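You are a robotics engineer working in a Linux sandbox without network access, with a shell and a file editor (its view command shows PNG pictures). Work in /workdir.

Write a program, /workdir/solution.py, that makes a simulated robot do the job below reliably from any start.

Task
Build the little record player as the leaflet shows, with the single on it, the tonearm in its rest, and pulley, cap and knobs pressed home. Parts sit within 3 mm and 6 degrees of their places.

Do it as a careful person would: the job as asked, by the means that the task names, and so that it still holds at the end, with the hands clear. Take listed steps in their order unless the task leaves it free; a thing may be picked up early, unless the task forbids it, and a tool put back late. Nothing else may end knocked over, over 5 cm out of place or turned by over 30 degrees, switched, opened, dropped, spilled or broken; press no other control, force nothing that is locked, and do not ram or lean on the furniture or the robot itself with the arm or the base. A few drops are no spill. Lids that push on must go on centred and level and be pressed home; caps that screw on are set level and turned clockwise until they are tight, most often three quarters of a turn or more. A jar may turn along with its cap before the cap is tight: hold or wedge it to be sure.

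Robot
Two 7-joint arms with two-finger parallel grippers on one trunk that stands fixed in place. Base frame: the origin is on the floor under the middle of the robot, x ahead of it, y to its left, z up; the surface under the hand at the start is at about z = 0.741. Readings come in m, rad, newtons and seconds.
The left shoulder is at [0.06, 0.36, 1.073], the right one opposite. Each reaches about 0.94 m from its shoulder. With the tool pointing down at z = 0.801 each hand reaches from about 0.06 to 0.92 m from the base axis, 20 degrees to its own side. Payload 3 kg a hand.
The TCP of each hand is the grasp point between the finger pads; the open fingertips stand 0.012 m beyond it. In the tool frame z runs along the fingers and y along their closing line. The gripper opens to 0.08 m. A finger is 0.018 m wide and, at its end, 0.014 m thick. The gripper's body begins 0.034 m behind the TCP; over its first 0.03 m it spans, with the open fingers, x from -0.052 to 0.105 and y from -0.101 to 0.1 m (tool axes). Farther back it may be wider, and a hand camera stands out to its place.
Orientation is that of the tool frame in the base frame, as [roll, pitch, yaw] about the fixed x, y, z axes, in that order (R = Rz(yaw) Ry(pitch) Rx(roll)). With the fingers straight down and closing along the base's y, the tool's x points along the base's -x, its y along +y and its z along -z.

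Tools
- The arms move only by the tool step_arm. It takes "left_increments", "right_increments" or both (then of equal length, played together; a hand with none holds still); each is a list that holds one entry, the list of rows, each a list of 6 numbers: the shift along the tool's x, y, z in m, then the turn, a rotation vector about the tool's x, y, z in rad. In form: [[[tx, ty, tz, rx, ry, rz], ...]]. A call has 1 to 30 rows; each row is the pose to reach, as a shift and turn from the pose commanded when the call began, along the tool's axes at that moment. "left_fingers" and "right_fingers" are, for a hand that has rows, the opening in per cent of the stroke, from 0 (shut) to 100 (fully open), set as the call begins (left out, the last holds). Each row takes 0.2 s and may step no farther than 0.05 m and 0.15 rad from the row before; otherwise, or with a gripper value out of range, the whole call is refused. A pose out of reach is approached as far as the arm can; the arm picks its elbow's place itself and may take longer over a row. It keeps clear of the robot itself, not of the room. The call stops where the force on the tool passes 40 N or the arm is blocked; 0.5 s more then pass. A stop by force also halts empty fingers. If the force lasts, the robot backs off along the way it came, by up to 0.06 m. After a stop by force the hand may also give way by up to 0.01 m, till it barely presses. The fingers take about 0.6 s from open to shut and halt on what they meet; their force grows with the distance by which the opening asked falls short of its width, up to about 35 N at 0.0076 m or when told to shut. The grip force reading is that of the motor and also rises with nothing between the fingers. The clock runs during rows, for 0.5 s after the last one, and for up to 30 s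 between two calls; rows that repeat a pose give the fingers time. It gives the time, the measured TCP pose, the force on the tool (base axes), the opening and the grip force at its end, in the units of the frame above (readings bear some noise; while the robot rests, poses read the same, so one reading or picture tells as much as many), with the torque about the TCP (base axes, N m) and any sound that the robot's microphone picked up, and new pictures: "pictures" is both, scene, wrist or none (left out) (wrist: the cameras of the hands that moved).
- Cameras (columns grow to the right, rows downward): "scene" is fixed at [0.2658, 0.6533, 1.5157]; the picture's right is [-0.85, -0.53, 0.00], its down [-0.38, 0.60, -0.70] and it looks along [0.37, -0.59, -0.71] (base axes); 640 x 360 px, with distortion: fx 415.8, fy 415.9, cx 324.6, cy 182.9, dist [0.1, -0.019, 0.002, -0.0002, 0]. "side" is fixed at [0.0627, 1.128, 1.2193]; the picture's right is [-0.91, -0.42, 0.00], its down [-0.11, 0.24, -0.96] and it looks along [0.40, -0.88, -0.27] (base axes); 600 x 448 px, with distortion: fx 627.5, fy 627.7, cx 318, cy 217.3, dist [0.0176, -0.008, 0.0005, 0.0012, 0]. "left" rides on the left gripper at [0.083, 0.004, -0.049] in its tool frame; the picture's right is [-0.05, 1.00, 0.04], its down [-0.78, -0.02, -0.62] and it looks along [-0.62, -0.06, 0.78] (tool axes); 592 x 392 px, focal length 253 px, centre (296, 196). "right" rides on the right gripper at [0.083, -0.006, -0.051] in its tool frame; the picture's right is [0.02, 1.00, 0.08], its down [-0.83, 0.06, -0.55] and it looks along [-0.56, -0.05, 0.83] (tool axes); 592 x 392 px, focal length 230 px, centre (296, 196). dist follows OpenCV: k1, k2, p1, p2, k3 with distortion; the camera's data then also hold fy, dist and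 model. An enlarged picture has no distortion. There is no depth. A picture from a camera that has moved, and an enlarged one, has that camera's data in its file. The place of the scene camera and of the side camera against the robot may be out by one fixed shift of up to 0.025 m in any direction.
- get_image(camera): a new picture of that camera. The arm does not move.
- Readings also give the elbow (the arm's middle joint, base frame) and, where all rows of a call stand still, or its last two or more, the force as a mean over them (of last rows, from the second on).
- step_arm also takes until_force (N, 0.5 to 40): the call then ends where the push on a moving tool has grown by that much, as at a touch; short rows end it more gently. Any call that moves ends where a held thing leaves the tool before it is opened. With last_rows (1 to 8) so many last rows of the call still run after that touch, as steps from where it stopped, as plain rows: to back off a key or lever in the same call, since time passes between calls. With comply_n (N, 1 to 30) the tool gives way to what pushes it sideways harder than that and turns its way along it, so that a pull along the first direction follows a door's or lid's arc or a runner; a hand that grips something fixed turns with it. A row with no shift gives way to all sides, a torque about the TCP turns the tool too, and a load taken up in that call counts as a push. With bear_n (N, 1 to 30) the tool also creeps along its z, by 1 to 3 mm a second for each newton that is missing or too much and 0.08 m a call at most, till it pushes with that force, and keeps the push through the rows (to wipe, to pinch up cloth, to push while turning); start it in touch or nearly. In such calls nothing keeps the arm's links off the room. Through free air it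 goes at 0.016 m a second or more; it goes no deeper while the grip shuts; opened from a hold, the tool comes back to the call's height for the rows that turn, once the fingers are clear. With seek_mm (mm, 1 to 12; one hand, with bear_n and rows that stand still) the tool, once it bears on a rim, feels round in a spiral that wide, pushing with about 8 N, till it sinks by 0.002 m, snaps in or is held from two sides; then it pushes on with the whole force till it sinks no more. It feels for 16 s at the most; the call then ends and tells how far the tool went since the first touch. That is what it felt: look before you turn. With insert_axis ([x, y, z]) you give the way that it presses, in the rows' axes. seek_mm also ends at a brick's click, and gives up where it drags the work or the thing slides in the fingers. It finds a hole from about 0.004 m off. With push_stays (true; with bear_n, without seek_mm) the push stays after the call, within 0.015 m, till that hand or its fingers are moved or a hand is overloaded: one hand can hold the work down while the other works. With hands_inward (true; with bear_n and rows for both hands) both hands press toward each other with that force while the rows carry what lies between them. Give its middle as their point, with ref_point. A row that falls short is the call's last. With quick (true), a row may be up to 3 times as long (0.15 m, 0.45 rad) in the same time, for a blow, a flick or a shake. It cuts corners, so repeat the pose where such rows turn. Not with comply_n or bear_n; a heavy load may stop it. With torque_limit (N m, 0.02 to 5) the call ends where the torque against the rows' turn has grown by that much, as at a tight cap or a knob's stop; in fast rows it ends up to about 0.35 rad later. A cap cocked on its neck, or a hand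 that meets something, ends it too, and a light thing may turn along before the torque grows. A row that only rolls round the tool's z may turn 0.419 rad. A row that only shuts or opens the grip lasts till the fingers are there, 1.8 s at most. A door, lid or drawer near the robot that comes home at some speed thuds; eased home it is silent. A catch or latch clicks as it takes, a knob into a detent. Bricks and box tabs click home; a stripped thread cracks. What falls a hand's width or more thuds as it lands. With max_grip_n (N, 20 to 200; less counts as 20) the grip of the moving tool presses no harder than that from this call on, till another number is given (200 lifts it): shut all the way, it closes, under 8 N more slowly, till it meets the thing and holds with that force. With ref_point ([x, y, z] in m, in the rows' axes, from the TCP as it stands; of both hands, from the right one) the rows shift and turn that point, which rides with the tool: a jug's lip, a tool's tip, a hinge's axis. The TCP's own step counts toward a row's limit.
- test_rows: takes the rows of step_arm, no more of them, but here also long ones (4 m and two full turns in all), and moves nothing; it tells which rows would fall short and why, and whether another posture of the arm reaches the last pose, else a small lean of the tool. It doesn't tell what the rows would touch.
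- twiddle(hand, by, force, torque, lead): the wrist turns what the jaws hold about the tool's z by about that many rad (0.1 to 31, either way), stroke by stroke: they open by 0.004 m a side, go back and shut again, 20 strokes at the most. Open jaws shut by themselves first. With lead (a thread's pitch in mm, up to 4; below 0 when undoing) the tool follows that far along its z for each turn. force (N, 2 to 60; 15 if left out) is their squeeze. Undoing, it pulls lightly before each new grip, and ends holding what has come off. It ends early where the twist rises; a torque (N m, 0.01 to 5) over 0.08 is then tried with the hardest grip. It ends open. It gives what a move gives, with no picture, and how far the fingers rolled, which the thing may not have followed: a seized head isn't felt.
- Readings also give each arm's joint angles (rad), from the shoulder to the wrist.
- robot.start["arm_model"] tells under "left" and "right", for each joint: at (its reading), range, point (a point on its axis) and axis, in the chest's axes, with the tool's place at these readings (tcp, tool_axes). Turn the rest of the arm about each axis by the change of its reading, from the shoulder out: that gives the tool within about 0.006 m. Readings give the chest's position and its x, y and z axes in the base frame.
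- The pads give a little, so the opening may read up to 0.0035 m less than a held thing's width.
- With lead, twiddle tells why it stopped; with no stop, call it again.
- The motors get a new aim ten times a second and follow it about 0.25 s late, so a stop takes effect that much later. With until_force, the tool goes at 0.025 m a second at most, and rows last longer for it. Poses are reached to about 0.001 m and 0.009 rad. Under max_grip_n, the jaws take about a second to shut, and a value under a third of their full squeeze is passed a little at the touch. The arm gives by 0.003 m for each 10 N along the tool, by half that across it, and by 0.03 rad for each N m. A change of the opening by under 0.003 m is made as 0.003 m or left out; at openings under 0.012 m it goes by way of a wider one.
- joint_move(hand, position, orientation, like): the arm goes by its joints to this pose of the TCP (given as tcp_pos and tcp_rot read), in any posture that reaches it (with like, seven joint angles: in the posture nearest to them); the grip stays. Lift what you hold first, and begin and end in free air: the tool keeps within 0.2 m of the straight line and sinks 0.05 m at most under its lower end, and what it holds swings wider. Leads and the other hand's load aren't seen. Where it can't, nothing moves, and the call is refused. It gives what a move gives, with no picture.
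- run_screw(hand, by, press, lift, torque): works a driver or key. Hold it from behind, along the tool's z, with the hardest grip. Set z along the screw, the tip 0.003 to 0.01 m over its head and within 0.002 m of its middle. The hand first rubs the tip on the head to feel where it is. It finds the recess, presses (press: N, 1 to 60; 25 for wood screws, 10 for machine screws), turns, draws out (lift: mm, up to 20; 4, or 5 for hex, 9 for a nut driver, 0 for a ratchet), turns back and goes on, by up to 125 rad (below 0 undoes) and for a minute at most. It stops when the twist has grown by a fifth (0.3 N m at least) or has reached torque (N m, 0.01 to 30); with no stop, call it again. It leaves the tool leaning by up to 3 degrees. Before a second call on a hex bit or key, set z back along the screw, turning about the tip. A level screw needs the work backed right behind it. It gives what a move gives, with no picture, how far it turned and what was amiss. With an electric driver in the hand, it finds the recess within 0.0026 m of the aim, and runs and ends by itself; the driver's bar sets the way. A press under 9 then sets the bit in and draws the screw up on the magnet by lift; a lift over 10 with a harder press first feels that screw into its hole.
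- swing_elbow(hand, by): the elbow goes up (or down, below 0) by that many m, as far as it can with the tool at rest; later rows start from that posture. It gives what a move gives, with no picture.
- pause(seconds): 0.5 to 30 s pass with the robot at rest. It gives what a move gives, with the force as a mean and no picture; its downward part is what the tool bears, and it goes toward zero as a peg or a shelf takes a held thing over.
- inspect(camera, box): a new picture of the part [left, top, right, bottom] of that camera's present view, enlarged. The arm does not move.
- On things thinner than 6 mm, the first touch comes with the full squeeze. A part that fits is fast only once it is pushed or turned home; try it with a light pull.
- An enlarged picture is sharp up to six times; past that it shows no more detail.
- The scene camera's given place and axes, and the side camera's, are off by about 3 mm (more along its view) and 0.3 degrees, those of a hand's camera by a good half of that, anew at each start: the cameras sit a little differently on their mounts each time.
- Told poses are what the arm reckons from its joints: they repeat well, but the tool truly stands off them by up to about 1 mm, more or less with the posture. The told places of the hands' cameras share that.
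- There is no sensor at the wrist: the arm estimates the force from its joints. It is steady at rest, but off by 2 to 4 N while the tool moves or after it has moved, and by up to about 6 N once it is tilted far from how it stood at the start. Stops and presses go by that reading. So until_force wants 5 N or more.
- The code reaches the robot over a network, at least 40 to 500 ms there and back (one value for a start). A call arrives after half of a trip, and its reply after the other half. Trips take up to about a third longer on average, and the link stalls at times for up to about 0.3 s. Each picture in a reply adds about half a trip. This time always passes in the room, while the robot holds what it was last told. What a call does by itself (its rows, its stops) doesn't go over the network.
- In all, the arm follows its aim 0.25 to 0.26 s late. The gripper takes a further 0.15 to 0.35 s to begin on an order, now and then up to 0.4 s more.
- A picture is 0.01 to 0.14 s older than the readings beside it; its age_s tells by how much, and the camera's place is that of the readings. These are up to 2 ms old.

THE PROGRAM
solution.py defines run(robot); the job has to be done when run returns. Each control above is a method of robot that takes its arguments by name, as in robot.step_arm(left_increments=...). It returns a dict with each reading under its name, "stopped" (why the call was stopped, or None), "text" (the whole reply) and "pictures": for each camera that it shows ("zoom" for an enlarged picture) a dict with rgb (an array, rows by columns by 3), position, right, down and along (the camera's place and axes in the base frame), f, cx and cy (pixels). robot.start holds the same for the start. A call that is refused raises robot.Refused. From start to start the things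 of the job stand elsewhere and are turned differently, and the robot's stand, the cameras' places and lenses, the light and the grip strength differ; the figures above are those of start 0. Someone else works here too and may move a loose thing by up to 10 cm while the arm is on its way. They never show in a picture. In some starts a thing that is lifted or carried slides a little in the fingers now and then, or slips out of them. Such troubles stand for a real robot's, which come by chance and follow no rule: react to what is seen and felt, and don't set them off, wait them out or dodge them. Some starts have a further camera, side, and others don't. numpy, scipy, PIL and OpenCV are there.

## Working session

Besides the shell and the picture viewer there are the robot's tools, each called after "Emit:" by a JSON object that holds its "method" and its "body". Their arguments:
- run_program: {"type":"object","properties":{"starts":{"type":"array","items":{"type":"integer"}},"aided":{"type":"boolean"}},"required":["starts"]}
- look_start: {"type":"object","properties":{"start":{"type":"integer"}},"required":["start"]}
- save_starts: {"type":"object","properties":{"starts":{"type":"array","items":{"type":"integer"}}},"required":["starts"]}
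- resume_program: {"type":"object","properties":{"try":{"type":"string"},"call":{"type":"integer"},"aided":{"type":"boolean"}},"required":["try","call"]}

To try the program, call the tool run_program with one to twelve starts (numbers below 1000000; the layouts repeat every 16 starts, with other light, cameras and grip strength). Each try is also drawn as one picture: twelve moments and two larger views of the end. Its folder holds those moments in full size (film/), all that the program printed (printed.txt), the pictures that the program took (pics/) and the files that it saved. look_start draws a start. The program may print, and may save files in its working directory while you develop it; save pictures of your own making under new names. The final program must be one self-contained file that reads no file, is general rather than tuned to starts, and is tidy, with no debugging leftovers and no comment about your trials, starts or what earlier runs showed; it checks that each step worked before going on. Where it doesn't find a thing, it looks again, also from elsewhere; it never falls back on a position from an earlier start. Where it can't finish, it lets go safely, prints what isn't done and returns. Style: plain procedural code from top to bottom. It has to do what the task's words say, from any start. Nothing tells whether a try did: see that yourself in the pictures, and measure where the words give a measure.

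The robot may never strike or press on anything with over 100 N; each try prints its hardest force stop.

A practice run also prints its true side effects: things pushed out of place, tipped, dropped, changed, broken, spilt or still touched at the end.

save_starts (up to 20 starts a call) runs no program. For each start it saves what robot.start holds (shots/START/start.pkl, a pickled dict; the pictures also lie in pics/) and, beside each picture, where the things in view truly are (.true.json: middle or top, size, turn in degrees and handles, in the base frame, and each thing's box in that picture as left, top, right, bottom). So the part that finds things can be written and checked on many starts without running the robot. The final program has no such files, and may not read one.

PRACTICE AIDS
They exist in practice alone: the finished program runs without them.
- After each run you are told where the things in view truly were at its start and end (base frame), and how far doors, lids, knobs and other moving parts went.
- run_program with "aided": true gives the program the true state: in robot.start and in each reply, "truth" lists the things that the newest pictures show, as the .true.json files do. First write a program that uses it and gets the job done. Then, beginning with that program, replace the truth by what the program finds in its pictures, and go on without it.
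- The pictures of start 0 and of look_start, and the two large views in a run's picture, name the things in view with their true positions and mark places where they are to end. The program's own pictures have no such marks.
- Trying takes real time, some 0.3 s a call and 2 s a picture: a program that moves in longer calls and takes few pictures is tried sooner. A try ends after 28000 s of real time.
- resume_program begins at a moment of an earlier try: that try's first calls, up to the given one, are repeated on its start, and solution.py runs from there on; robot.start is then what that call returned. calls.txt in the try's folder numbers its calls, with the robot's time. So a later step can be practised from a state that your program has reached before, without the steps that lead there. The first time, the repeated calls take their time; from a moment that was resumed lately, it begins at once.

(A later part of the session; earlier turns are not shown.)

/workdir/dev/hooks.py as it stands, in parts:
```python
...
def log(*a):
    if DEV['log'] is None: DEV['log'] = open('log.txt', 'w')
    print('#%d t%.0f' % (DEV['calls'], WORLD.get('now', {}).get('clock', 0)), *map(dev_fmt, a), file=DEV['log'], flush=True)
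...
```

```bash
cd /workdir; ls runs/011_start1/film; for s in 4 1 2 3 6 11; do echo "--- $s"; grep -h "calibrated\|MISS\|MET\|missing" runs/011_start$s/log.txt | cut -c1-200; grep -h "==" runs/011_start$s/log.txt | awk '{printf "%s %s %s/%s/%s; ", $1,$4,$6,$8,$10}'; echo; grep -oh "heard: [a-z, ]*" runs/011_start$s/log.txt | cut -c1-14| sort | uniq -c | tr '\n' ' '; echo; done
```

```text
00_0s.png
01_40s.png
02_71s.png
03_114s.png
04_159s.png
05_217s.png
06_306s.png
07_384s.png
08_533s.png
09_736s.png
10_817s.png
11_927s.png
--- 4
#36 t90 calibrated [1.2 1.1 2.9 -1.1 -1.4 0.8 -0.7 -1.4 3.4 1.7 0.7 1.8] worst 1.68 <671.3 2.1 798.6 y-91 t0.0> 0.949
#133 t331 missing []
#138 ring 206/-43.2/2.33; #159 ring 0.245/-0.604/0.434; #163 pulley 395/-48.3/89.8; #181 pulley 176/-3.3/0.737; #203 pulley 0.886/0.0784/0.239; #213 pulley 1.04/0.509/0.252; #217 idler 254/-50.9/0.227; #238 idler 0.18/0.903/0.535; #243 platter 284/-50.3/0.458; #264 platter 0.232/-0.165/0.441; #268 adaptor 217/-65.9/0.0759; #289 adaptor 0.505/-0.181/0.308; #294 single 321/-32.7/0.508; #313 single 0.632/0.26/0.855; #319 rest 202/-51.9/39.5; #341 rest 0.365/-0.126/0.562; #345 pillar 211/-43.3/0.343; #366 pillar 1.26/-0.107/0.154; #370 tonearm 227/-58.4/89.3; #392 tonearm 1.47/-0.846/0.883; #396 cap 275/-85.6/0.522; #417 cap 0.479/1.34/0.356; #427 cap 0.956/0.323/0.366; #431 weight 152/-81.9/0.227; #454 weight 1.24/-1.63/0.0521; #458 knob 294/-46.3/0.915; #480 knob 0.416/1.61/0.284; #490 knob 0.328/0.405/0.34; #495 knob 340/-45.1/0.431; #516 knob 0.686/1.2/0.26; #526 knob 0.794/-0.0771/0.827; 
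      1 heard: snap       3 heard: snap st 
--- 1
#39 t80 calibrated [-2.8 -1.7 0.8 -3.2 -0.2 -0.4 0.2 0.4 0.3 -0.7 -0.8 1.1] worst 4.73 <620.8 137.6 798.2 y-88 t0.0> 0.988
#128 t260 missing []
#226 t434 MET at 12 rise 12.8
#133 ring 340/-44.8/0.343; #154 ring 0.382/-0.363/0.234; #158 pulley 496/-50.2/90; #178 pulley 64.4/-3.39/0.15; #199 pulley 0.622/2.02/0.232; #209 pulley 0.902/1.29/0.165; #213 idler 398/-52/0.0966; #234 idler 0.87/0.933/0.185; #238 platter 219/-52.3/0.473; #259 platter 0.303/-0.0945/0.407; #263 adaptor 198/-68.3/0.0335; #284 adaptor 0.706/-0.183/0.13; #289 single 338/-33.5/0.187; #307 single 0.373/-0.0492/0.207; #313 rest 256/-43.9/69.6; #334 rest 0.368/2.02/0.942; #338 pillar 358/-43.2/0.0449; #359 pillar 0.374/1.22/0.0506; #364 tonearm 238/-59.6/86.5; #386 tonearm 1.04/0.269/1.23; #390 cap 309/-86.6/0.392; #411 cap 1.5/1.55/0.189; #421 cap 1.62/0.623/0.187; #425 weight 299/-84.2/0.198; #446 weight 1.04/-1.69/0.127; #451 knob 231/-47.8/0.883; #473 knob 0.297/2.33/0.367; #483 knob 0.387/0.684/0.649; #488 knob 200/-46.5/0.257; #509 knob 0.681/1.65/0.522; #519 knob 0.683/0.444/0.693; 
      4 heard: snap st 
--- 2
#36 t85 calibrated [-0.3 -0 -2.2 0.8 -1 -0.3 0.2 -1 -1.5 -2.6 1.1 1.4] worst 2.16 <683.8 13.7 790.5 y-93 t0.0> 0.924
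#244 t622 MISS left goal <806.0 8.8 907.4 y-180 t155.9> at <806.8 33.3 906.5 y180 t156.1> spare 0.052 [2.859, -1.55, -1.59, 1.227, -1.892, 1.321, -2.154]
#246 t626 MISS left goal <513.0 -200.8 858.8 y-135 t172.6> at <805.7 32.5 907.0 y-180 t156.0> spare 0.0827 [2.859, -1.546, -1.592, 1.23, -1.894, 1.325, -2.142]
#254 t647 missing []
#260 ring 254/-44/46.1; #285 ring 0.468/-1.24/0.807; #290 pulley 271/-46.9/90.1; #308 pulley 172/-5.92/90.7; #324 pulley 172/-5.55/90.5; #340 pulley 172/-5.62/90.4; #356 pulley 172/-5.87/90.8; #374 pulley 171/-6.5/91.1; 

--- 3
#35 t72 calibrated [2.8 0.5 -0.4 -0.1 -1.3 0.6 0.2 0.7 0.6 -2.9 -2.1 0.1] worst 4.28 <640.5 1.2 797.5 y-105 t0.0> 0.973
#126 t274 missing []
#225 t459 MET at 11.9 rise 12.7
#131 ring 319/-45.1/0.571; #152 ring 0.495/-0.82/0.489; #156 pulley 431/-50.1/89.6; #175 pulley 181/-3.8/0.41; #197 pulley 0.938/1.31/0.13; #207 pulley 1.03/0.324/0.103; #212 idler 368/-52.2/0.332; #233 idler 1.31/0.305/0.0637; #237 platter 207/-51.6/0.526; #263 platter 0.777/5.29/5.51; #284 platter 0.409/-0.121/0.578; #288 adaptor 202/-67.6/0.128; #309 adaptor 0.434/0.0904/0.407; #314 single 335/-32.7/0.537; #333 single 0.276/0.14/0.498; #339 rest 135/-43.8/34.6; #361 rest 0.95/0.763/0.497; #365 pillar 336/-57.7/89.8; #383 pillar 228/-47.9/89.9; #399 pillar 228/-48.5/89.9; #417 pillar 230/-48.1/89.9; #433 pillar 227/-48.5/90; #449 pillar 228/-48/89.8; 
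      1 heard: snap st 
--- 6
#35 t80 calibrated [-0.3 -0.7 2.5 -4.4 2.5 -1.9 -0.1 -0.7 4.6 2.2 2 2.4] worst 4.41 <614.3 -36.1 792.7 y-80 t0.0> 0.99
#138 t343 missing []
#143 ring 138/-45.9/0.505; #164 ring 0.248/-0.83/0.549; #168 pulley 316/-51.2/90.2; #196 pulley 146/-4.15/0.205; #217 pulley 0.246/0.916/0.351; #227 pulley 0.067/-0.416/0.403; #232 idler 385/-53.5/0.293; #255 idler 0.323/0.227/0.0854; #260 platter 289/-53.4/1.21; #281 platter 0.364/0.339/0.6; #285 adaptor 199/-69.1/0.296; #306 adaptor 0.769/-0.324/0.405; #311 single 347/-34/0.478; #331 single 0.547/-0.0664/0.893; #335 rest 193/-55.1/84.5; #356 rest 0.696/-0.238/0.078; #360 pillar 89.3/-45.2/0.476; #381 pillar 1.52/-1.48/0.073; #385 tonearm 228/-62/94.3; #407 tonearm 1.11/-1.95/1.33; #411 cap 384/-90.1/0.398; #432 cap 1.2/0.221/0.356; #442 cap 1.17/-0.912/0.249; #446 weight 338/-86/0.312; #468 weight 1.39/-2.58/0.143; #472 knob 493/-49.6/0.82; #493 knob 0.471/1.32/0.38; #503 knob 0.368/0.38/0.511; #519 knob 369/-47.4/0.586; #540 knob 0.124/1.11/0.445; #550 knob 0.313/-0.334/0.527; 
      4 heard: snap st 
--- 11
#35 t67 calibrated [0.4 0.8 -0.4 0.5 -0.2 -0.9 0.5 0.1 -0.7 1.2 0.5 0.7] worst 8.2 <654.6 -21.5 787.0 y-93 t0.0> 0.984
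#71 t143 calibrated [0.2 0.6 0.8 0.8 0.3 0.2 0.7 -0.5 1.4 1.1 0.1 0.6] worst 8.69 <654.7 -21.5 786.6 y-93 t0.0> 0.98
#107 t219 calibrated [-0.1 0.9 -0.3 1 1.4 -0.7 0.8 -0.1 -0.5 0.7 -0.3 0.2] worst 3.79 <654.7 -21.6 786.7 y-93 t0.0> 0.984
#153 t319 MISS right goal <524.3 90.9 911.5 y-0 t172.6> at <525.8 80.3 911.5 y-0 t172.6> spare 0.121 [2.862, -1.393, -1.609, 1.667, -1.271, 1.545, 1.375]
#200 t424 missing []
#288 t587 MISS right goal <622.7 50.7 900.9 y-0 t172.6> at <622.4 31.4 900.8 y-0 t172.9> spare 0.0867 [2.857, -1.48, -1.578, 1.445, -1.365, 1.623, 1.168]
#205 ring 208/-45.5/0.944; #226 ring 0.233/-0.371/0.884; #230 pulley 413/-50.7/90.3; #256 pulley 144/-5.86/90.5; #272 pulley 144/-5.72/90.4; #289 pulley 144/-5.81/90.4; #306 pulley 144/-6.44/90.7; #324 pulley 144/-6.52/90.8; 
```

View /workdir/runs/011_start1/film.png

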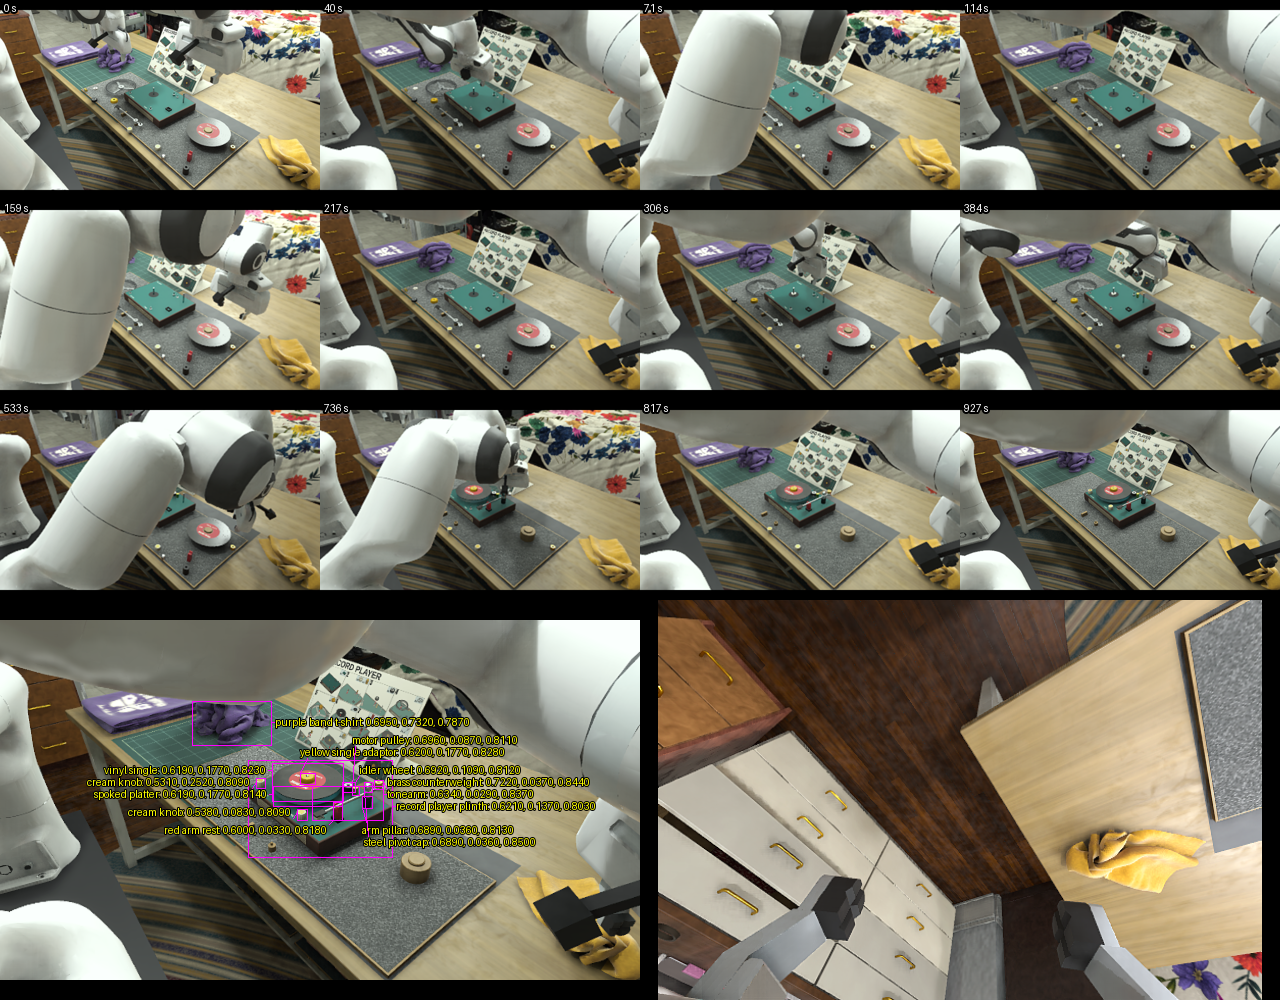

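```bash
cd /workdir; cat > dev/lg.sh <<'E'
#!/bin/bash
# lg.sh run from to [width]
awk -v a=$2 -v b=$3 '{n=substr($1,2)+0; if(n>=a&&n<=b)print}' /workdir/runs/$1/log.txt | sed -e 's/ t[0-9]* / /' -e 's/: the force on the tool changed.*//' -e 's/TRUEERR/TE/' -e 's/    mv/mv/' | cut -c1-${4:-200}
E
chmod +x dev/lg.sh; dev/lg.sh 011_start2 290 325; echo; dev/lg.sh 011_start11 230 273 | grep -v "mv . .*w79\|mv . .*w80"; echo; dev/lg.sh 011_start3 365 400 | grep -v " mv"
```

```text
#290 identify <612.5 192.8 755.3 y112 t90.1> pull0.79 pull0.79 pull0.64 TE [-0.5 -0.2 0.3] tilt 90
#290 == pulley aside 271 above -46.9 angle 90.1
#290 grip pulley 19.2 left <612.5 193.0 761.4 y-68 t175.4> 0.0269
#291mv l <612.4 192.6 800.3 y-68 t175.3> err [-0.06 -0.36 0.1] F [-0.9 -0.4 0] w79.9 g0
#292 before grip 0.777 [0.07 0.85 -0.03] TE [-0.4 0.6 0.3] tilt 90
#293mv l <612.4 194.2 785.9 y-68 t175.4> err [-0.13 0.39 -0.49] F [0 -0.7 0.2] w27.3 g0
#294mv l <612.5 194.1 761.7 y-68 t175.4> err [-0.03 0.29 0.31] F [-0.8 -0.5 0.9] w27.3 g0
#295mv l <612.4 194.2 761.7 y-68 t175.4> err [-0.12 0.35 0.26] F [-0.9 -0.5 0.9] w12.2 g26
#296 held [0.82 0.12 0.13 0.01 0.74 0.12 0.05] change [-0.2 -0.07 0.03] [-0 0.13 -0.03] TE [-0.4 0.4 0.3] tilt 90
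#297mv l <612.1 194.1 786.3 y-68 t175.4> err [-0.4 0.19 -0.18] F [-1.8 -0.5 -1] w12.2 g26
#298 held [0.77 0.16 0.11 0.15 0.74 -0 0.02] change [-0.09 0.3 0.06] [-0 -0.33 -0.03] TE [-0.4 0.3 -0.2] tilt 90
#298 destination 17 <658.1 105.0 803.6 y-30 t175.4> False
#299mv l <658.2 105.3 822.7 y-30 t175.2> err [0.12 0.3 0.1] F [-1.1 0.5 -0.8] w12.2 g26
#300 held [0.87 0.07 0.21 0.2 0.84 0.02 0.03] change [-0.25 0.04 -0.1] [-0.01 -0.11 -0.08] TE [-0.7 0.9 0.4] tilt 90
#300 destination 16.7 <657.8 105.1 803.5 y-30 t175.4> False
#301mv l <657.8 105.3 803.0 y-30 t175.2> err [-0.05 0.21 -0.49] F [-0.9 -0.2 -0.6] w12.2 g26
#302mv l <657.7 105.0 802.9 y-30 t175.7> err [-0.14 -0.12 -0.52] F [-0.8 0 -0.3] w21.3 g0
#303mv l <656.4 105.8 842.8 y-30 t175.6> err [-0.05 -0.11 -0.48] F [-0.8 -0.5 -1.2] w21.3 g0
#304mv l <689.3 164.3 905.0 y-0 t172.4> err [0.32 -0.57 0.24] F [-0.8 -0.4 0.5] w21.3 g0
#305mv l <688.8 164.4 904.9 y-0 t172.4> err [-0.22 -0.38 0.11] F [-0.6 0.2 0.6] w79.9 g0
#307mv l <687.8 34.5 905.2 y-0 t172.8> err [-1.18 -0.37 0.44] F [-1 -0.6 -1] w79.9 g0
#308 identify <658.9 104.5 796.3 y150 t90.7> pull0.79 pull0.61 pull0.61 TE [-0.1 0.5 -0.7] tilt 90
#308 == pulley aside 172 above -5.92 angle 90.7
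#308 grip pulley 18.5 left <658.9 104.5 804.0 y60 t179.3> 0.0316
#309mv l <658.6 103.6 842.8 y60 t179.3> err [-0.28 -0.91 0.03] F [-1.5 -0.1 0] w79.9 g0
#310 before grip 0.803 [0.33 0.11 0.04] TE [0.2 0.6 -0.7] tilt 90
#311mv l <659.2 104.6 828.8 y60 t179.5> err [-0.01 -0.03 -0.23] F [-1.7 0.9 -0.9] w55.9 g0
#312mv l <659.3 104.4 804.6 y60 t179.5> err [0.09 -0.23 0.57] F [-1 0.2 -0.7] w31.9 g0
#313mv l <659.4 104.6 804.3 y60 t179.5> err [0.18 0.01 0.18] F [-1 0.2 -0.9] w17.0 g28
#314 held [0.92 0.32 0.21 0.2 0.73 0.49 0.14] change [0.46 -0.15 -0.6] [-0.4 -0 -0.15] TE [0.1 0.2 -0.1] tilt 91
#315mv l <659.5 104.9 828.9 y60 t179.4> err [0.25 0.31 -0.24] F [-1 -0.5 -1.9] w17.0 g27
#316 held [0.94 0.27 0.24 0.24 0.92 0.47 0.13] change [-0.3 -0.01 0.54] [-0.23 -0 -0.04] TE [0.4 -0.3 -0] tilt 91
#316 destination 16.7 <659.2 104.9 805.1 y60 t180.0> False
#317mv l <659.5 104.7 804.7 y60 t179.7> err [0.33 -0.16 -0.4] F [-1.5 -0.7 0.4] w17.0 g27
#318mv l <659.5 104.8 804.8 y60 t179.7> err [0.28 -0.04 -0.24] F [-1.4 -0.6 0.7] w26.2 g0
#319mv l <659.2 104.9 845.1 y60 t179.7> err [-0.04 0.09 0.1] F [-1.8 -0.6 -1.1] w26.2 g0
#320mv l <689.6 164.9 904.7 y0 t172.4> err [0.22 0.34 -0.16] F [-1.2 0.3 -1] w26.2 g0
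#321mv l <689.6 164.9 904.8 y0 t172.5> err [0.19 0.29 -0.03] F [-1.3 0.2 -1] w79.9 g0
#323mv l <688.8 34.7 905.4 y0 t172.5> err [-0.58 0.14 0.54] F [-0.4 -0.9 -0.8] w79.9 g0
#324 identify <659.0 104.7 796.6 y150 t90.5> pull0.80 pull0.62 pull0.62 TE [-0 0.7 -0.4] tilt 90
#324 == pulley aside 172 above -5.55 angle 90.5
#324 grip pulley 18.6 left <659.0 104.7 803.9 y-120 t179.5> 0.0316
#325mv l <659.1 104.9 842.6 y-120 t179.2> err [0.14 0.23 -0.09] F [-1.1 -0.2 -1.3] w79.9 g0

#230 identify <498.8 266.4 748.0 y-116 t90.3> pull0.77 pull0.60 pull0.60 TE [0.8 -0.6 -1] tilt 90
#230 == pulley aside 413 above -50.7 angle 90.3
#230 grip pulley 18.7 left <498.8 266.4 754.6 y-26 t179.7> 0.0327
#232 before grip 0.744 [-0.33 0.12 0.05] TE [0.4 -0.5 -1] tilt 90
#233mv l <498.5 266.5 780.1 y-26 t179.6> err [0.06 -0.01 0.42] F [0 -1.2 1.3] w33.0 g0
#234mv l <498.6 266.7 754.5 y-26 t179.6> err [0.16 0.19 -0.18] F [-0.1 -0.6 1.4] w33.0 g0
#235mv l <498.6 266.7 754.2 y-27 t179.6> err [0.13 0.16 -0.45] F [-0.6 -0.5 2.4] w18.2 g28
#236 held [0.94 0.44 0.17 0.41 0.81 0.34 0.09] change [0.59 0.14 -0.5] [0.33 -0 0.05] TE [-0 -0.1 -0.5] tilt 90
#237mv l <498.3 266.3 779.2 y-27 t179.6> err [-0.19 -0.27 -0.38] F [0.1 -1.2 -0.1] w18.2 g28
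#238 held [0.89 0.35 0.13 0.37 0.86 0.36 0.1] change [-0.05 0.09 0.42] [-0.09 0 -0.06] TE [-0.2 -0.4 -0.9] tilt 90
#238 destination 17 <598.2 41.3 799.4 y-30 t180.0> False
#239mv l <598.0 41.1 818.3 y-30 t179.8> err [-0.24 -0.18 -0.07] F [-0.1 -1.7 -1] w18.2 g28
#240 held [1.03 0.41 0.18 0.36 0.93 0.38 0.13] change [0.18 0.3 -0.13] [0.02 -0 0.11] TE [-0.5 0.7 -0.7] tilt 90
#240 destination 16.5 <597.5 26.0 799.2 y-30 t180.0> False
#241mv l <596.9 25.8 818.4 y-30 t179.8> err [-0.57 -0.16 0.15] F [0 -1 1.6] w18.2 g28
#242 held [1 0.41 0.14 0.37 0.95 0.37 0.08] change [-0.24 -0.07 0.05] [0.09 0 -0.12] TE [-0.5 0.2 -0.6] tilt 90
#242 destination 16.5 <596.5 11.2 799.3 y-30 t180.0> False
#243mv l <596.3 11.3 818.2 y-30 t179.8> err [-0.22 0.15 -0.11] F [0 -1.4 -0.1] w18.2 g28
#244 held [0.96 0.36 0.15 0.32 0.86 0.37 0.1] change [0.04 0.21 -0.02] [-0.05 0 0.05] TE [0 -0.1 0.2] tilt 90
#244 destination 16.6 <595.3 -4.1 799.3 y-60 t180.0> False
#245mv l <595.5 -4.3 818.5 y-60 t180.0> err [0.19 -0.2 0.21] F [-0.5 -1.5 0.8] w18.2 g28
#246 held [1 0.37 0.22 0.38 0.94 0.43 0.08] change [0.13 -0.04 0.04] [-0.13 0 0.11] TE [0.4 0.5 -0.6] tilt 90
#246 destination 16.4 <594.6 -19.2 799.3 y-60 t180.0> False
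#247mv l <594.3 -19.1 817.9 y-60 t180.0> err [-0.33 0.07 -0.41] F [-0.8 -0.7 0.1] w18.2 g28
#248 held [0.99 0.37 0.21 0.18 0.94 0.39 0.12] change [-0.08 0.14 -0.3] [0.15 -0 0.09] TE [0.4 -0.3 0.1] tilt 90
#248 destination 16.5 <594.5 -19.2 799.0 y-60 t180.0> False
#249mv l <594.5 -18.8 799.8 y-60 t180.0> err [0.03 0.37 0.77] F [0.8 -1 1.3] w18.2 g28
#250mv l <594.4 -18.8 799.7 y-60 t180.0> err [-0.08 0.31 0.55] F [0.8 -0.9 1.5] w27.5 g0
#251mv l <594.2 -19.1 839.2 y-60 t180.0> err [-0.27 -0.03 -0.03] F [0.2 -1 0.8] w27.5 g0
#252mv l <625.7 -84.2 902.0 y0 t172.5> err [0.4 -0.3 0.14] F [0.2 -0.3 -0.5] w27.5 g0
#256 identify <594.3 -18.7 792.8 y-150 t90.5> pull0.79 pull0.56 pull0.55 TE [0.3 -0.7 -0.2] tilt 90
#256 == pulley aside 144 above -5.86 angle 90.5
#256 grip pulley 18.3 left <594.3 -18.7 799.6 y-60 t179.5> 0.0327
#258 before grip 0.765 [0.02 0.19 0.04] TE [0.3 -0.5 -0.2] tilt 90
#259mv l <594.6 -18.5 824.9 y-60 t179.3> err [0.27 -0.01 0.25] F [-0.1 -0.9 -0.4] w33.3 g0
#260mv l <594.3 -18.2 799.7 y-60 t179.3> err [-0.03 0.29 0.05] F [-0.3 -1.6 1.9] w33.3 g0
#261mv l <594.4 -18.1 799.7 y-60 t179.4> err [0.07 0.35 0.04] F [0.1 -0.7 0.5] w18.2 g28
#262 held [0.95 0.41 0.14 0.38 0.81 0.38 0.06] change [0.48 0.43 -0.02] [0.24 0 -0.29] TE [-0.5 0.1 -0.2] tilt 90
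#263mv l <594.6 -18.1 824.8 y-60 t179.4> err [0.26 0.3 0.14] F [-0.9 -1.5 -0.1] w18.2 g28
#264 held [0.96 0.32 0.22 0.19 0.95 0.34 0.09] change [-0.43 -0.15 -0.14] [0.1 -0 0.13] TE [-0.3 -0.3 0.1] tilt 90
#264 destination 16.5 <594.5 -18.2 800.0 y-60 t180.0> False
#265mv l <594.5 -17.9 800.7 y-60 t179.9> err [0.01 0.27 0.7] F [0.2 -0.6 1.2] w18.2 g28
#266mv l <594.6 -17.9 800.7 y-60 t179.9> err [0.11 0.23 0.6] F [0.2 -0.6 1.2] w27.2 g0
#267mv l <594.4 -17.7 839.9 y-60 t179.9> err [-0.1 0.4 -0.29] F [-0.1 0.7 0.5] w27.2 g0
#268mv l <625.3 45.6 901.8 y-0 t172.6> err [0.01 -0.41 0.01] F [-0.1 -0.4 1] w27.2 g0
#272 identify <595.0 -18.3 792.9 y-150 t90.4> pull0.72 pull0.56 pull0.54 TE [0 -0.3 -0.1] tilt 90
#272 == pulley aside 144 above -5.72 angle 90.4
#272 grip pulley 18.3 right <595.0 -18.3 799.5 y120 t179.6> 0.0327

#365 identify <595.3 -441.1 753.7 y82 t89.8> pill0.73 pill0.73 pill0.73 TE [0.3 -0.1 -0.3] tilt 90
#365 == pillar aside 336 above -57.7 angle 89.8
#365 grip pillar 19.4 right <594.5 -446.6 756.0 y82 t180.0> 0.0354
#366mv r <594.1 -446.8 800.3 y82 t179.8> err [-0.42 -0.19 -0.31] F [0.4 0 1.4] w80.0 g0
#367 before grip 0.909 [-0.01 -0.43 -0.05] TE [0.3 -0.5 -0.4] tilt 90
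#368mv r <594.6 -446.8 780.6 y82 t179.8> err [0.09 0.25 -0.37] F [0.5 0.2 0.3] w35.7 g0
#369mv r <594.8 -446.7 756.2 y82 t179.8> err [0.29 0.35 0.23] F [-0.2 -0.3 1.5] w35.7 g0
#370mv r <594.7 -446.8 756.1 y82 t179.9> err [0.15 0.2 0.1] F [-0.8 -0.2 1.4] w20.4 g32
#371 held [0.81 0.78 0.1 0.03 0.82 0.67 0.03] change [-0.72 -0.38 0.26] [0 -0.02 -0.68] TE [-0.2 0.2 -0.7] tilt 90
#372mv r <594.6 -446.6 780.6 y82 t179.9> err [0.03 0.37 -0.42] F [-1.8 0.6 -0.5] w20.4 g32
#373 held [0.93 0.9 0.05 0.08 0.9 0.1 0.05] change [0.16 0.09 0.1] [0 0.16 -0.05] TE [0.6 0.2 -1.3] tilt 90
#373 destination 17.2 <527.5 -286.8 766.3 y150 t180.0> False
#374mv r <527.2 -287.0 785.4 y150 t179.9> err [-0.31 -0.25 0.08] F [0.2 -0.6 0.1] w20.4 g32
#375 held [0.91 0.88 0.05 0.06 0.88 0.74 0] change [0.28 -0.01 -0.02] [-0 -0.08 -0.05] TE [0.4 -0 -0.4] tilt 90
#375 destination 16.6 <527.3 -286.6 766.3 y150 t180.0> False
#376mv r <527.3 -286.7 766.5 y150 t179.9> err [0.03 -0.08 0.18] F [-0.8 0.5 2.2] w20.4 g33
#377mv r <527.3 -286.8 766.6 y150 t179.9> err [0.03 -0.17 0.25] F [-0.9 0.5 2.4] w29.3 g0
#378mv r <526.8 -286.8 805.7 y150 t180.0> err [-0.47 -0.15 -0.69] F [0.3 -0.1 -0.6] w29.3 g0
#379mv r <554.4 -224.4 869.2 y-0 t172.8> err [0.01 -0.26 0.59] F [-1 -0.9 -0.1] w29.3 g0
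#380mv r <554.3 -224.5 869.1 y0 t172.8> err [-0.09 -0.32 0.4] F [-0.8 -0.9 -0.2] w80.0 g0
#382mv r <554.3 -354.5 868.2 y-0 t172.8> err [-0.09 -0.36 -0.41] F [-0.2 0.5 -0.2] w80.0 g0
#383 identify <521.9 -283.5 763.5 y-30 t89.9> pill0.56 pill0.56 pill0.55 TE [-0.1 0.5 -0.5] tilt 90
#383 == pillar aside 228 above -47.9 angle 89.9
#383 grip pillar 18.6 right <521.9 -283.5 765.8 y60 t179.9> 0.0432
#384mv r <521.8 -283.2 810.2 y61 t179.9> err [-0.09 0.26 -0.18] F [0 -0.6 1.6] w80.0 g0
#385 before grip 0.763 [-0.04 -0.58 -0.08] TE [-0.1 -0 -0.6] tilt 90
#386mv r <521.7 -284.1 790.3 y61 t179.9> err [-0.15 -0.06 -0.41] F [-0.5 -0.4 1.8] w43.0 g0
#387mv r <521.7 -283.8 765.8 y61 t179.9> err [-0.15 0.24 0.09] F [-0.4 0.7 1.7] w43.0 g0
#388mv r <521.5 -283.8 765.8 y61 t179.9> err [-0.33 0.21 0.08] F [-0.6 0.7 1.7] w29.3 g31
#389 held [1.04 0.31 0.08 0.24 0.98 0.29 0.05] change [-0.09 -0 -0.01] [-0.21 -0 -0.07] TE [-0.1 0 -0.6] tilt 90
#390mv r <521.4 -284.4 790.9 y61 t179.9> err [-0.38 -0.42 0.16] F [-0.5 -0.6 0] w29.3 g32
#391 held [1.05 0.31 0.14 0.35 1.02 0.19 0.02] change [-0.6 -0 0.34] [-0.01 -0 -0.07] TE [0.1 -0 -0.8] tilt 90
#391 destination 16.6 <521.8 -284.0 766.3 y60 t180.0> False
#392mv r <521.7 -283.7 766.3 y60 t179.8> err [-0.11 0.31 0.05] F [-0.5 0 1.5] w29.3 g32
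#393mv r <521.8 -283.8 766.5 y60 t179.9> err [0.01 0.16 0.24] F [-0.7 -0.5 1.1] w38.3 g0
#394mv r <521.9 -283.7 806.3 y60 t179.9> err [0.11 0.24 0] F [-0.5 -0.1 -1.7] w38.3 g0
#395mv r <554.6 -223.7 869.3 y-0 t172.8> err [0.36 0.07 0.79] F [-1.5 -0.5 -0.4] w38.3 g0
#396mv r <554.5 -223.8 868.9 y-0 t172.8> err [0.2 -0.04 0.27] F [-0.6 -0.9 -0.5] w80.0 g0
#398mv r <553.9 -354.0 868.1 y-0 t172.8> err [-0.34 -0.23 -0.41] F [-1.4 1 0] w80.0 g0
#399 identify <522.3 -283.9 762.9 y-30 t89.9> pill0.75 pill0.75 pill0.75 TE [0.3 0.1 -1.1] tilt 90
#399 == pillar aside 228 above -48.5 angle 89.9
#399 grip pillar 19.1 right <522.3 -283.9 766.9 y60 t166.2> 0.0432
#400mv r <522.2 -284.1 812.3 y60 t166.4> err [-0.11 -0.16 0.8] F [-0.4 -0.5 1.4] w80.0 g0
```

```bash
cd /workdir; dev/lg.sh 011_start11 0 36 | grep -v "mv"; dev/lg.sh 011_start2 60 256 130 | grep -v "mv" | sed -e 's/ y-0 t0.0//' | awk '/blob/{printf "%s ",$0; next}{print}' | sed -e 's/#[0-9]* identify//' | cut -c1-150
```

```text
#5 plinth <649.4 -19.0 799.5 y-93 t0.0> 0.656
#7 calib left 0 0.1 0.18 <652.8 -20.7 790.7 y-93 t0.2> 0.733
#9 calib left 1.2 0.3 0.18 <653.8 -22.5 793.0 y-93 t0.8> 0.653
#11 calib left 1.2 -0.2 0.34 <651.1 -24.0 793.1 y-93 t0.5> 0.722
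#13 calib left -1.2 -0.2 0.34 <655.4 -16.6 793.5 y-93 t0.0> 0.69
#15 calib left -1.2 -0.1 0.19 <654.7 -19.2 790.2 y-93 t0.1> 0.69
#17 calib left -2.4 0.2 0.18 <655.7 -21.1 790.6 y-93 t0.1> 0.706
#19 calib left -2.4 0.75 0.34 <652.5 -21.5 794.5 y-93 t0.3> 0.761
#23 calib right 0 0.1 0.18 <652.1 -24.3 793.7 y-94 t0.8> 0.442
#25 calib right 1.2 0.3 0.18 <654.2 -22.0 790.5 y-93 t0.2> 0.742
#27 calib right 1.2 -0.2 0.34 <650.9 -19.5 794.0 y-93 t0.1> 0.685
#29 calib right -1.2 -0.2 0.34 <655.9 -25.0 793.9 y-93 t0.3> 0.676
#31 calib right -1.2 -0.1 0.19 <656.0 -28.7 796.9 y-93 t0.3> 0.327
#33 calib right -2.4 0.2 0.18 <654.7 -21.0 790.3 y-93 t0.0> 0.696
#35 calib right -2.4 0.75 0.34 <651.2 -19.9 794.7 y-93 t0.1> 0.744
#35 calibrated [0.4 0.8 -0.4 0.5 -0.2 -0.9 0.5 0.1 -0.7 1.2 0.5 0.7] worst 8.2 <654.6 -21.5 787.0 y-93 t0.0> 0.984
#69 leads platter [0.29 0.61 0.21 0.24 0.31 0.27]
 <671.7 307.9 756.8 y21 t0.1> plat0.90 plat0.62 TE [-0.3 -0.1 0.8] tilt 0
#74 leads single [0.29 0.28 0.24 0.25 0.75 0.81]
 <729.7 -240.8 781.7 y0 t0.4> sing0.83 sing0.66 TE [-0.3 0.2 -0.3] tilt 0
#79 leads tonearm [0.47 0.45 0.4 0.57 0.44 0.44]
 <540.7 -25.8 767.6 y-173 t0.8> tone0.71 tone0.71 TE [0.1 0.2 -0.6] tilt 0
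#83 blob 2.78 <522.9 276.3 760.0>  <523.5 276.0 753.2 y0 t3.1> idle0.69 idle0.68 idle0.63 knob0.41 ring0.39 TE [-0.5 -0 0.2] tilt 0
#88 blob 2.69 <801.7 -134.0 760.0>  <803.9 -132.2 754.9 y180 t0.4> weig0.86 weig0.86 weig0.85 pull0.30 pull0.26 TE [-0.1 -0.2 -0.1] tilt 0
#94 blob 2.65 <612.4 192.5 760.0>  <611.6 192.2 754.7 y112 t90.4> pull0.78 pull0.78 pull0.60 weig0.34 weig0.34 TE [-0.4 0.2 -0.3] tilt 90
#100 blob 2.63 <554.7 -173.3 760.0>  <553.9 -175.2 755.9 y0 t0.5> knob0.70 knob0.47 cap0.41 knob0.40 pull0.38 TE [-0.1 -0.2 -0.1] tilt 0
#105 blob 2.63 <529.2 -207.8 760.0>  <528.6 -210.0 756.0 y0 t0.5> knob0.72 knob0.72 knob0.48 cap0.42 cap0.37 TE [-0.4 0 0] tilt 0
#109 blob 2.62 <502.0 179.7 760.0>  <502.9 180.4 754.9 y0 t0.1> adap0.79 adap0.72 adap0.40 weig0.23 weig0.23 TE [-0.1 0.4 -0.1] tilt 0
#114 blob 2.42 <744.7 -266.0 795.2>  <727.4 -246.1 791.8 y-0 t1.3> adap0.24 adap0.17 cap0.12 pull0.11 adap0.08 TE [224 -426 36.8] tilt 0
#119 blob 2.33 <626.4 342.3 760.0>  <621.9 347.3 764.9 y-129 t86.0> cap0.29 cap0.29 idle0.22 ring0.21 ring0.20 TE [-125 682 8.9] tilt 0
#124 blob 2.31 <714.5 -198.0 795.2>  <693.3 -209.1 796.8 y134 t87.1> cap0.22 weig0.14 weig0.14 idle0.12 cap0.10 TE [-53.7 126 40.8] tilt 0
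#129 blob 2.23 <848.0 256.5 795.1>  <864.4 265.7 785.0 y-64 t94.6> idle0.16 knob0.15 ring0.13 cap0.11 ring0.11 TE [340 -10.3 32] tilt 0
#161 blob 2.52 <747.9 -334.8 760.0>  <747.0 -335.0 756.0 y-0 t0.3> cap0.86 cap0.61 cap0.51 weig0.25 pull0.21 TE [-0 -0 0] tilt 0
#165 blob 2.29 <749.4 -268.8 795.2>  <731.8 -247.7 795.6 y-5 t43.7> knob0.27 knob0.22 ring0.22 pull0.19 cap0.18 TE [178 -72.7 39.6] tilt 0
#169 blob 2.05 <472.2 184.8 750.7>  <470.3 184.0 749.9 y-177 t45.3> ring0.87 ring0.81 ring0.37 idle0.31 knob0.27 TE [0.3 -0 -0.1] tilt 46
#175 blob 2.05 <479.7 -94.2 750.7>  <482.5 -93.1 753.2 y180 t0.2> pill0.80 pill0.80 pill0.80 knob0.36 idle0.28 TE [-0.5 -0.1 0.2] tilt 0
#181 blob 1.98 <719.4 -270.3 795.2>  <733.1 -289.2 788.2 y-87 t85.5> cap0.22 cap0.14 ring0.12 weig0.10 weig0.10 TE [-13.9 45.8 32.2] tilt 0
#185 blob 1.96 <700.6 -259.4 795.2>  <682.5 -241.9 803.3 y168 t82.1> cap0.27 cap0.22 ring0.15 idle0.13 knob0.13 TE [-64.5 93.1 47.3] tilt 0
#189 blob 1.94 <819.4 62.9 770.1>  <803.6 72.5 780.0 y-173 t87.3> weig0.30 weig0.30 weig0.30 pull0.29 pull0.23 TE [-0.4 204 25] tilt 0
#195 blob 1.93 <664.9 256.4 760.0>  <661.2 245.3 763.7 y171 t84.4> cap0.23 cap0.23 idle0.22 weig0.19 rest0.15 TE [-85.8 580 7.7] tilt 0
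#200 blob 1.93 <859.9 -19.6 820.0>  <867.4 -34.2 818.0 y6 t88.4> weig0.59 weig0.58 weig0.58 cap0.42 knob0.39 TE [63.4 97.8 63] tilt 0
#233 blob 2.43 <745.1 -264.0 795.2>  <731.1 -243.4 789.7 y134 t20.1> adap0.27 adap0.25 adap0.20 idle0.16 ring0.10 TE [228 -423 34.7] tilt 0
#238 blob 2.09 <865.9 68.8 820.0> #244 MISS left goal <806.0 8.8 907.4 y-180 t155.9> at <806.8 33.3 906.5 y180 t156.1> spare 0.052 [2.859, -1.55, -1.5
 <877.9 77.1 805.9 y-180 t91.1> knob0.78 knob0.74 pull0.67 cap0.55 cap0.40 TE [324 252 49.9] tilt 0
#245 blob 2 <491.8 -137.2 750.7> #246 MISS left goal <513.0 -200.8 858.8 y-135 t172.6> at <805.7 32.5 907.0 y-180 t156.0> spare 0.0827 [2.859, -1.546,
 <493.4 -131.8 758.2 y-178 t0.1> rest0.68 rest0.68 rest0.57 pull0.21 cap-0.05 TE [-0.6 0.2 0.2] tilt 0
#254 missing []
```

```bash
cd /workdir; dev/lg.sh 011_start3 222 263 170 | grep -v "mv . .*w79\|mv . .*w80"; echo;  dev/lg.sh 011_start6 168 196 | grep -v "mv"; for s in 4 1 6; do grep -h "down to\|pressed" runs/011_start$s/log.txt | sed -e 's/#[0-9]* t[0-9]*//; s/down to/d/' | tr '\n' ' '; echo; done
```

```text
#222 held [0.91 0.11 0.06 0.07 0.88 0.13 0.16] change [-0.06 0.1 -0.03] [-0.15 0.07 0] TE [-0.7 -0.5 -0.8] tilt 0
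#222 destination 0.313 <700.6 -47.7 818.6 y-105 t179.7> True
#223 plinth 0.641 [-0.42 -0.1 -0.56] -0.0424
#224mv l <699.6 -48.4 833.7 y-105 t179.8> err [-0.58 -0.55 -0.04] F [0.8 1 -0.4] w28.4 g32
#225mv l <699.9 -48.1 830.0 y-105 t179.8> err [-0.28 -0.25 3.26] F [1 0.3 -0.4] w28.4 g32 stopped in row 7 (left hand)
#225 MET at 11.9 rise 12.7
#226mv l <700.0 -47.7 829.7 y-105 t179.4> err [-0.18 0.15 11.6] F [1.3 0.1 -0.3] w28.4 g32 stopped in row 4 (left hand)
#226 down to [-0.18 0.15 11.6]
#227mv l <700.1 -47.9 829.8 y-105 t179.4> err [0.1 -0.2 0.1] F [1.1 0.3 -0.1] w37.4 g0
#228mv l <700.2 -47.4 870.0 y-105 t179.4> err [0.06 0.16 0.29] F [0 1.5 -0.3] w37.4 g0
#229mv l <653.4 -92.1 948.7 y-45 t173.2> err [-0.08 -1.06 -0.09] F [1 1.2 -0.4] w37.4 g0
#233 identify <700.0 -46.5 810.1 y0 t0.1> idle0.85 idle0.79 idle0.72 TE [-1 -0.5 -0.9] tilt 0
#233 == idler aside 1.31 above 0.305 angle 0.0637
#237 identify <715.5 235.3 761.2 y63 t0.5> plat0.86 plat0.59 TE [-1.5 0.3 0.2] tilt 0
#237 == platter aside 207 above -51.6 angle 0.526
#237 grip platter 3.77 left <715.4 235.3 772.7 y-75 t179.5> 0.0446
#239 before grip 0.779 [0.04 -0.07 -0.25] TE [-1.4 0.2 -0.1] tilt 0
#240mv l <715.3 235.1 797.8 y-75 t179.3> err [-0.16 -0.15 0.35] F [0.8 0.6 0.3] w44.5 g0
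#241mv l <715.1 235.1 772.9 y-75 t179.3> err [-0.36 -0.15 0.45] F [0.5 1.2 -0.7] w44.5 g0
#242mv l <715.0 235.1 773.1 y-75 t179.3> err [-0.4 -0.13 0.58] F [0.1 1.3 -0.6] w30.2 g32
#243 held [0.78 0.46 0.22 0.27 0.48 0.44 0.19] change [0.11 -0.33 0.11] [0.45 0.06 0.4] TE [-0.8 0.3 -0.2] tilt 0
#244mv l <715.5 235.5 798.2 y-75 t179.3> err [0.16 0.29 0.6] F [0.3 1.8 -2.6] w30.0 g32
#245 held [0.25 0.12 0.11 0.11 0.23 0.58 0.09] change [-1.38 -0.07 -2.28] [-0.26 -0.08 3.18] TE [-1 1.3 0.2] tilt 1
#245 destination 0.0913 <650.6 39.3 822.8 y-74 t179.5> True
#246mv l <650.7 39.2 867.5 y-75 t179.7> err [0.06 -0.15 -0.01] F [1 1.6 -1.5] w30.0 g32
#247 held [0.63 0.24 0.16 0.2 0.62 0.32 0.12] change [-0.13 0.32 -0.17] [-0.04 0.02 0.01] TE [-1.5 2 -0.4] tilt 0
#247 destination 0.0853 <650.3 39.4 822.6 y-74 t179.6> True
#248 plinth 0.684 [-1.89 0.76 0.11] 0.2
#249mv l <648.5 40.7 856.5 y-74 t179.7> err [0.22 0.52 0.05] F [0.4 1.7 -2] w30.0 g32
#250mv l <648.6 40.9 851.5 y-74 t179.6> err [0.32 0.72 2.05] F [1.3 3.7 1.1] w30.0 g32
#251mv l <648.4 41.4 850.6 y-74 t179.8> err [0.12 1.22 27.9] F [0.2 3.1 -0.6] w30.0 g32 stopped in row 4 (left hand)
#251 down to [0.12 1.22 27.9]
#252mv l <648.3 39.8 850.4 y-74 t179.8> err [-0.1 -1.6 -0.2] F [0.5 1.6 0] w39.0 g0
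#253mv l <648.0 39.8 891.1 y-74 t179.8> err [-0.32 -1.34 0.53] F [0 1.5 -0.1] w39.0 g0
#254mv l <672.2 -24.5 984.9 y-0 t172.6> err [-0.04 -0.95 -0.1] F [0.8 0.6 -0.1] w39.0 g0
#258 identify <648.6 44.8 823.2 y59 t12.4> plat0.31 plat0.27 TE [-1.4 5.8 10.2] tilt 0
#263 identify <649.7 38.5 818.1 y62 t5.5> plat0.54 plat0.48 TE [-0.3 -0.5 5.1] tilt 0
#263 == platter aside 0.777 above 5.29 angle 5.51
#263 grip platter 3.96 left <649.2 39.5 829.6 y-75 t174.5> 0.0446

#168 identify <485.0 157.6 753.3 y-173 t90.2> pull0.74 pull0.74 pull0.55 TE [0 -0.4 -1.7] tilt 90
#168 == pulley aside 316 above -51.2 angle 90.2
#168 grip pulley 14.6 right <479.5 156.9 761.6 y7 t147.9> 0.0279
#171 before grip 0.65 [1.01 -0.07 -0] TE [1 -0.4 -1.7] tilt 90
#175 held [0.79 0.49 -0.01 0.06 0.74 0.07 -0.03] change [-0.1 0.2 0.05] [-0.11 -0.25 -0.18] TE [1.1 -0.2 -1.7] tilt 90
#177 held [0.84 0.82 -0.01 0.07 0.78 0.79 -0.07] change [-0.42 0.15 -0.08] [0.33 -0.09 0.53] TE [1.2 -0.4 -0.9] tilt 90
#177 destination 10.6 <545.7 20.8 810.8 y90 t134.2> False
#180 held [0.96 0.69 0 0.62 0.78 0.33 -0.09] change [0.43 0.42 -0.12] [-0.24 -0.12 -0.38] TE [-0.3 -0.8 -0.3] tilt 12
#180 destination 9.73 <548.6 6.3 810.4 y90 t134.2> False
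#182 held [0.96 0.69 -0 0.59 0.79 0.93 -0.09] change [-0.04 -0.12 -0.25] [-0.25 0.05 -0.41] TE [-0.7 -0.6 -0.9] tilt 12
#182 destination 9.71 <551.0 -8.7 810.3 y90 t134.2> False
#184 held [0.96 0.76 -0.03 0.16 0.78 0.94 -0.09] change [-0.05 -0.24 -0.37] [-0.19 -0.1 -0.32] TE [-0.3 -0.4 -0.1] tilt 12
#184 destination 9.87 <549.5 -24.7 810.1 y120 t134.2> False
#186 held [0.92 0.89 0.07 0.55 0.75 0.89 0.04] change [-0.01 0.2 0.23] [0.07 -0.02 0.12] TE [-0 -0.5 -0.9] tilt 12
#186 destination 9.7 <552.1 -39.3 810.2 y120 t134.2> False
#188 held [0.95 0.73 0.05 0.57 0.8 0.91 0.06] change [-0.07 -0.33 -0.01] [-0.15 -0.04 -0.25] TE [0 -1.5 -0.5] tilt 12
#188 destination 9.7 <551.8 -39.5 810.3 y120 t134.2> False
#196 identify <554.8 -43.3 800.4 y-0 t0.2> pull0.85 pull0.66 pull0.51 TE [-0.2 -0.3 -1.6] tilt 0
#196 == pulley aside 146 above -4.15 angle 0.205
#196 grip pulley 3.54 right <554.8 -43.3 807.8 y120 t179.8> 0.0279
 d [0.4 -0.1 0.29]  d [-0.4 0.54 -1.32]  pressed [0.79 0.22 0.9]  d [-0.01 -0.01 10.6]  d [0.08 0.41 0.09]  d [-0.14 -0.39 0.28]  d [0.23 0.42 -0.22]  d [-0.1 0.46 0.58]  d [-0.53 0.59 1.13]  d [-0.07 0.92 0.89]  pressed [0.22 0.37 -0.32]  d [-0.36 0.24 -0.24]  d [0.37 -0.18 1.58]  pressed [-0.05 -0.24 -0.33]  d [-0.07 -0.27 1.42]  pressed [0.26 0.02 -0.34] 
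 d [0.05 -0.16 0.4]  d [0.04 0.56 2.25]  pressed [0.75 -0.02 -0.66]  d [-0.19 0.28 11.8]  d [-0.18 0.14 -0.54]  d [-0.15 -0.34 0.25]  d [-0.07 0.6 1.39]  d [0 0.19 0.45]  d [0.27 0.46 1.4]  d [-0.41 0.82 1.69]  pressed [0.8 -0.15 -1.12]  d [-0.83 -0 -0.34]  d [-0.29 -0.36 2.14]  pressed [-0.29 0.13 -1.06]  d [-0.03 0.32 1.33]  pressed [-0.06 0.03 -1.35] 
 d [0.18 -0.06 0.06]  d [-0.22 0.73 1.72]  pressed [0.54 -0.56 0.64]  d [0.03 0.1 0.55]  d [0.07 0.21 -0.62]  d [0.27 -0.39 0.44]  d [-0.33 0.2 0.49]  d [-0.45 0.83 -0.27]  d [-0.37 0.54 -0.84]  d [-0.22 0.49 0.07]  pressed [0.49 0.17 0.69]  d [-0.48 -0.49 -0.53]  d [0.74 -0.04 0.6]  pressed [0.29 0.1 1]  d [0.08 0.06 1.07]  pressed [0.09 -0.03 0.64] 
```

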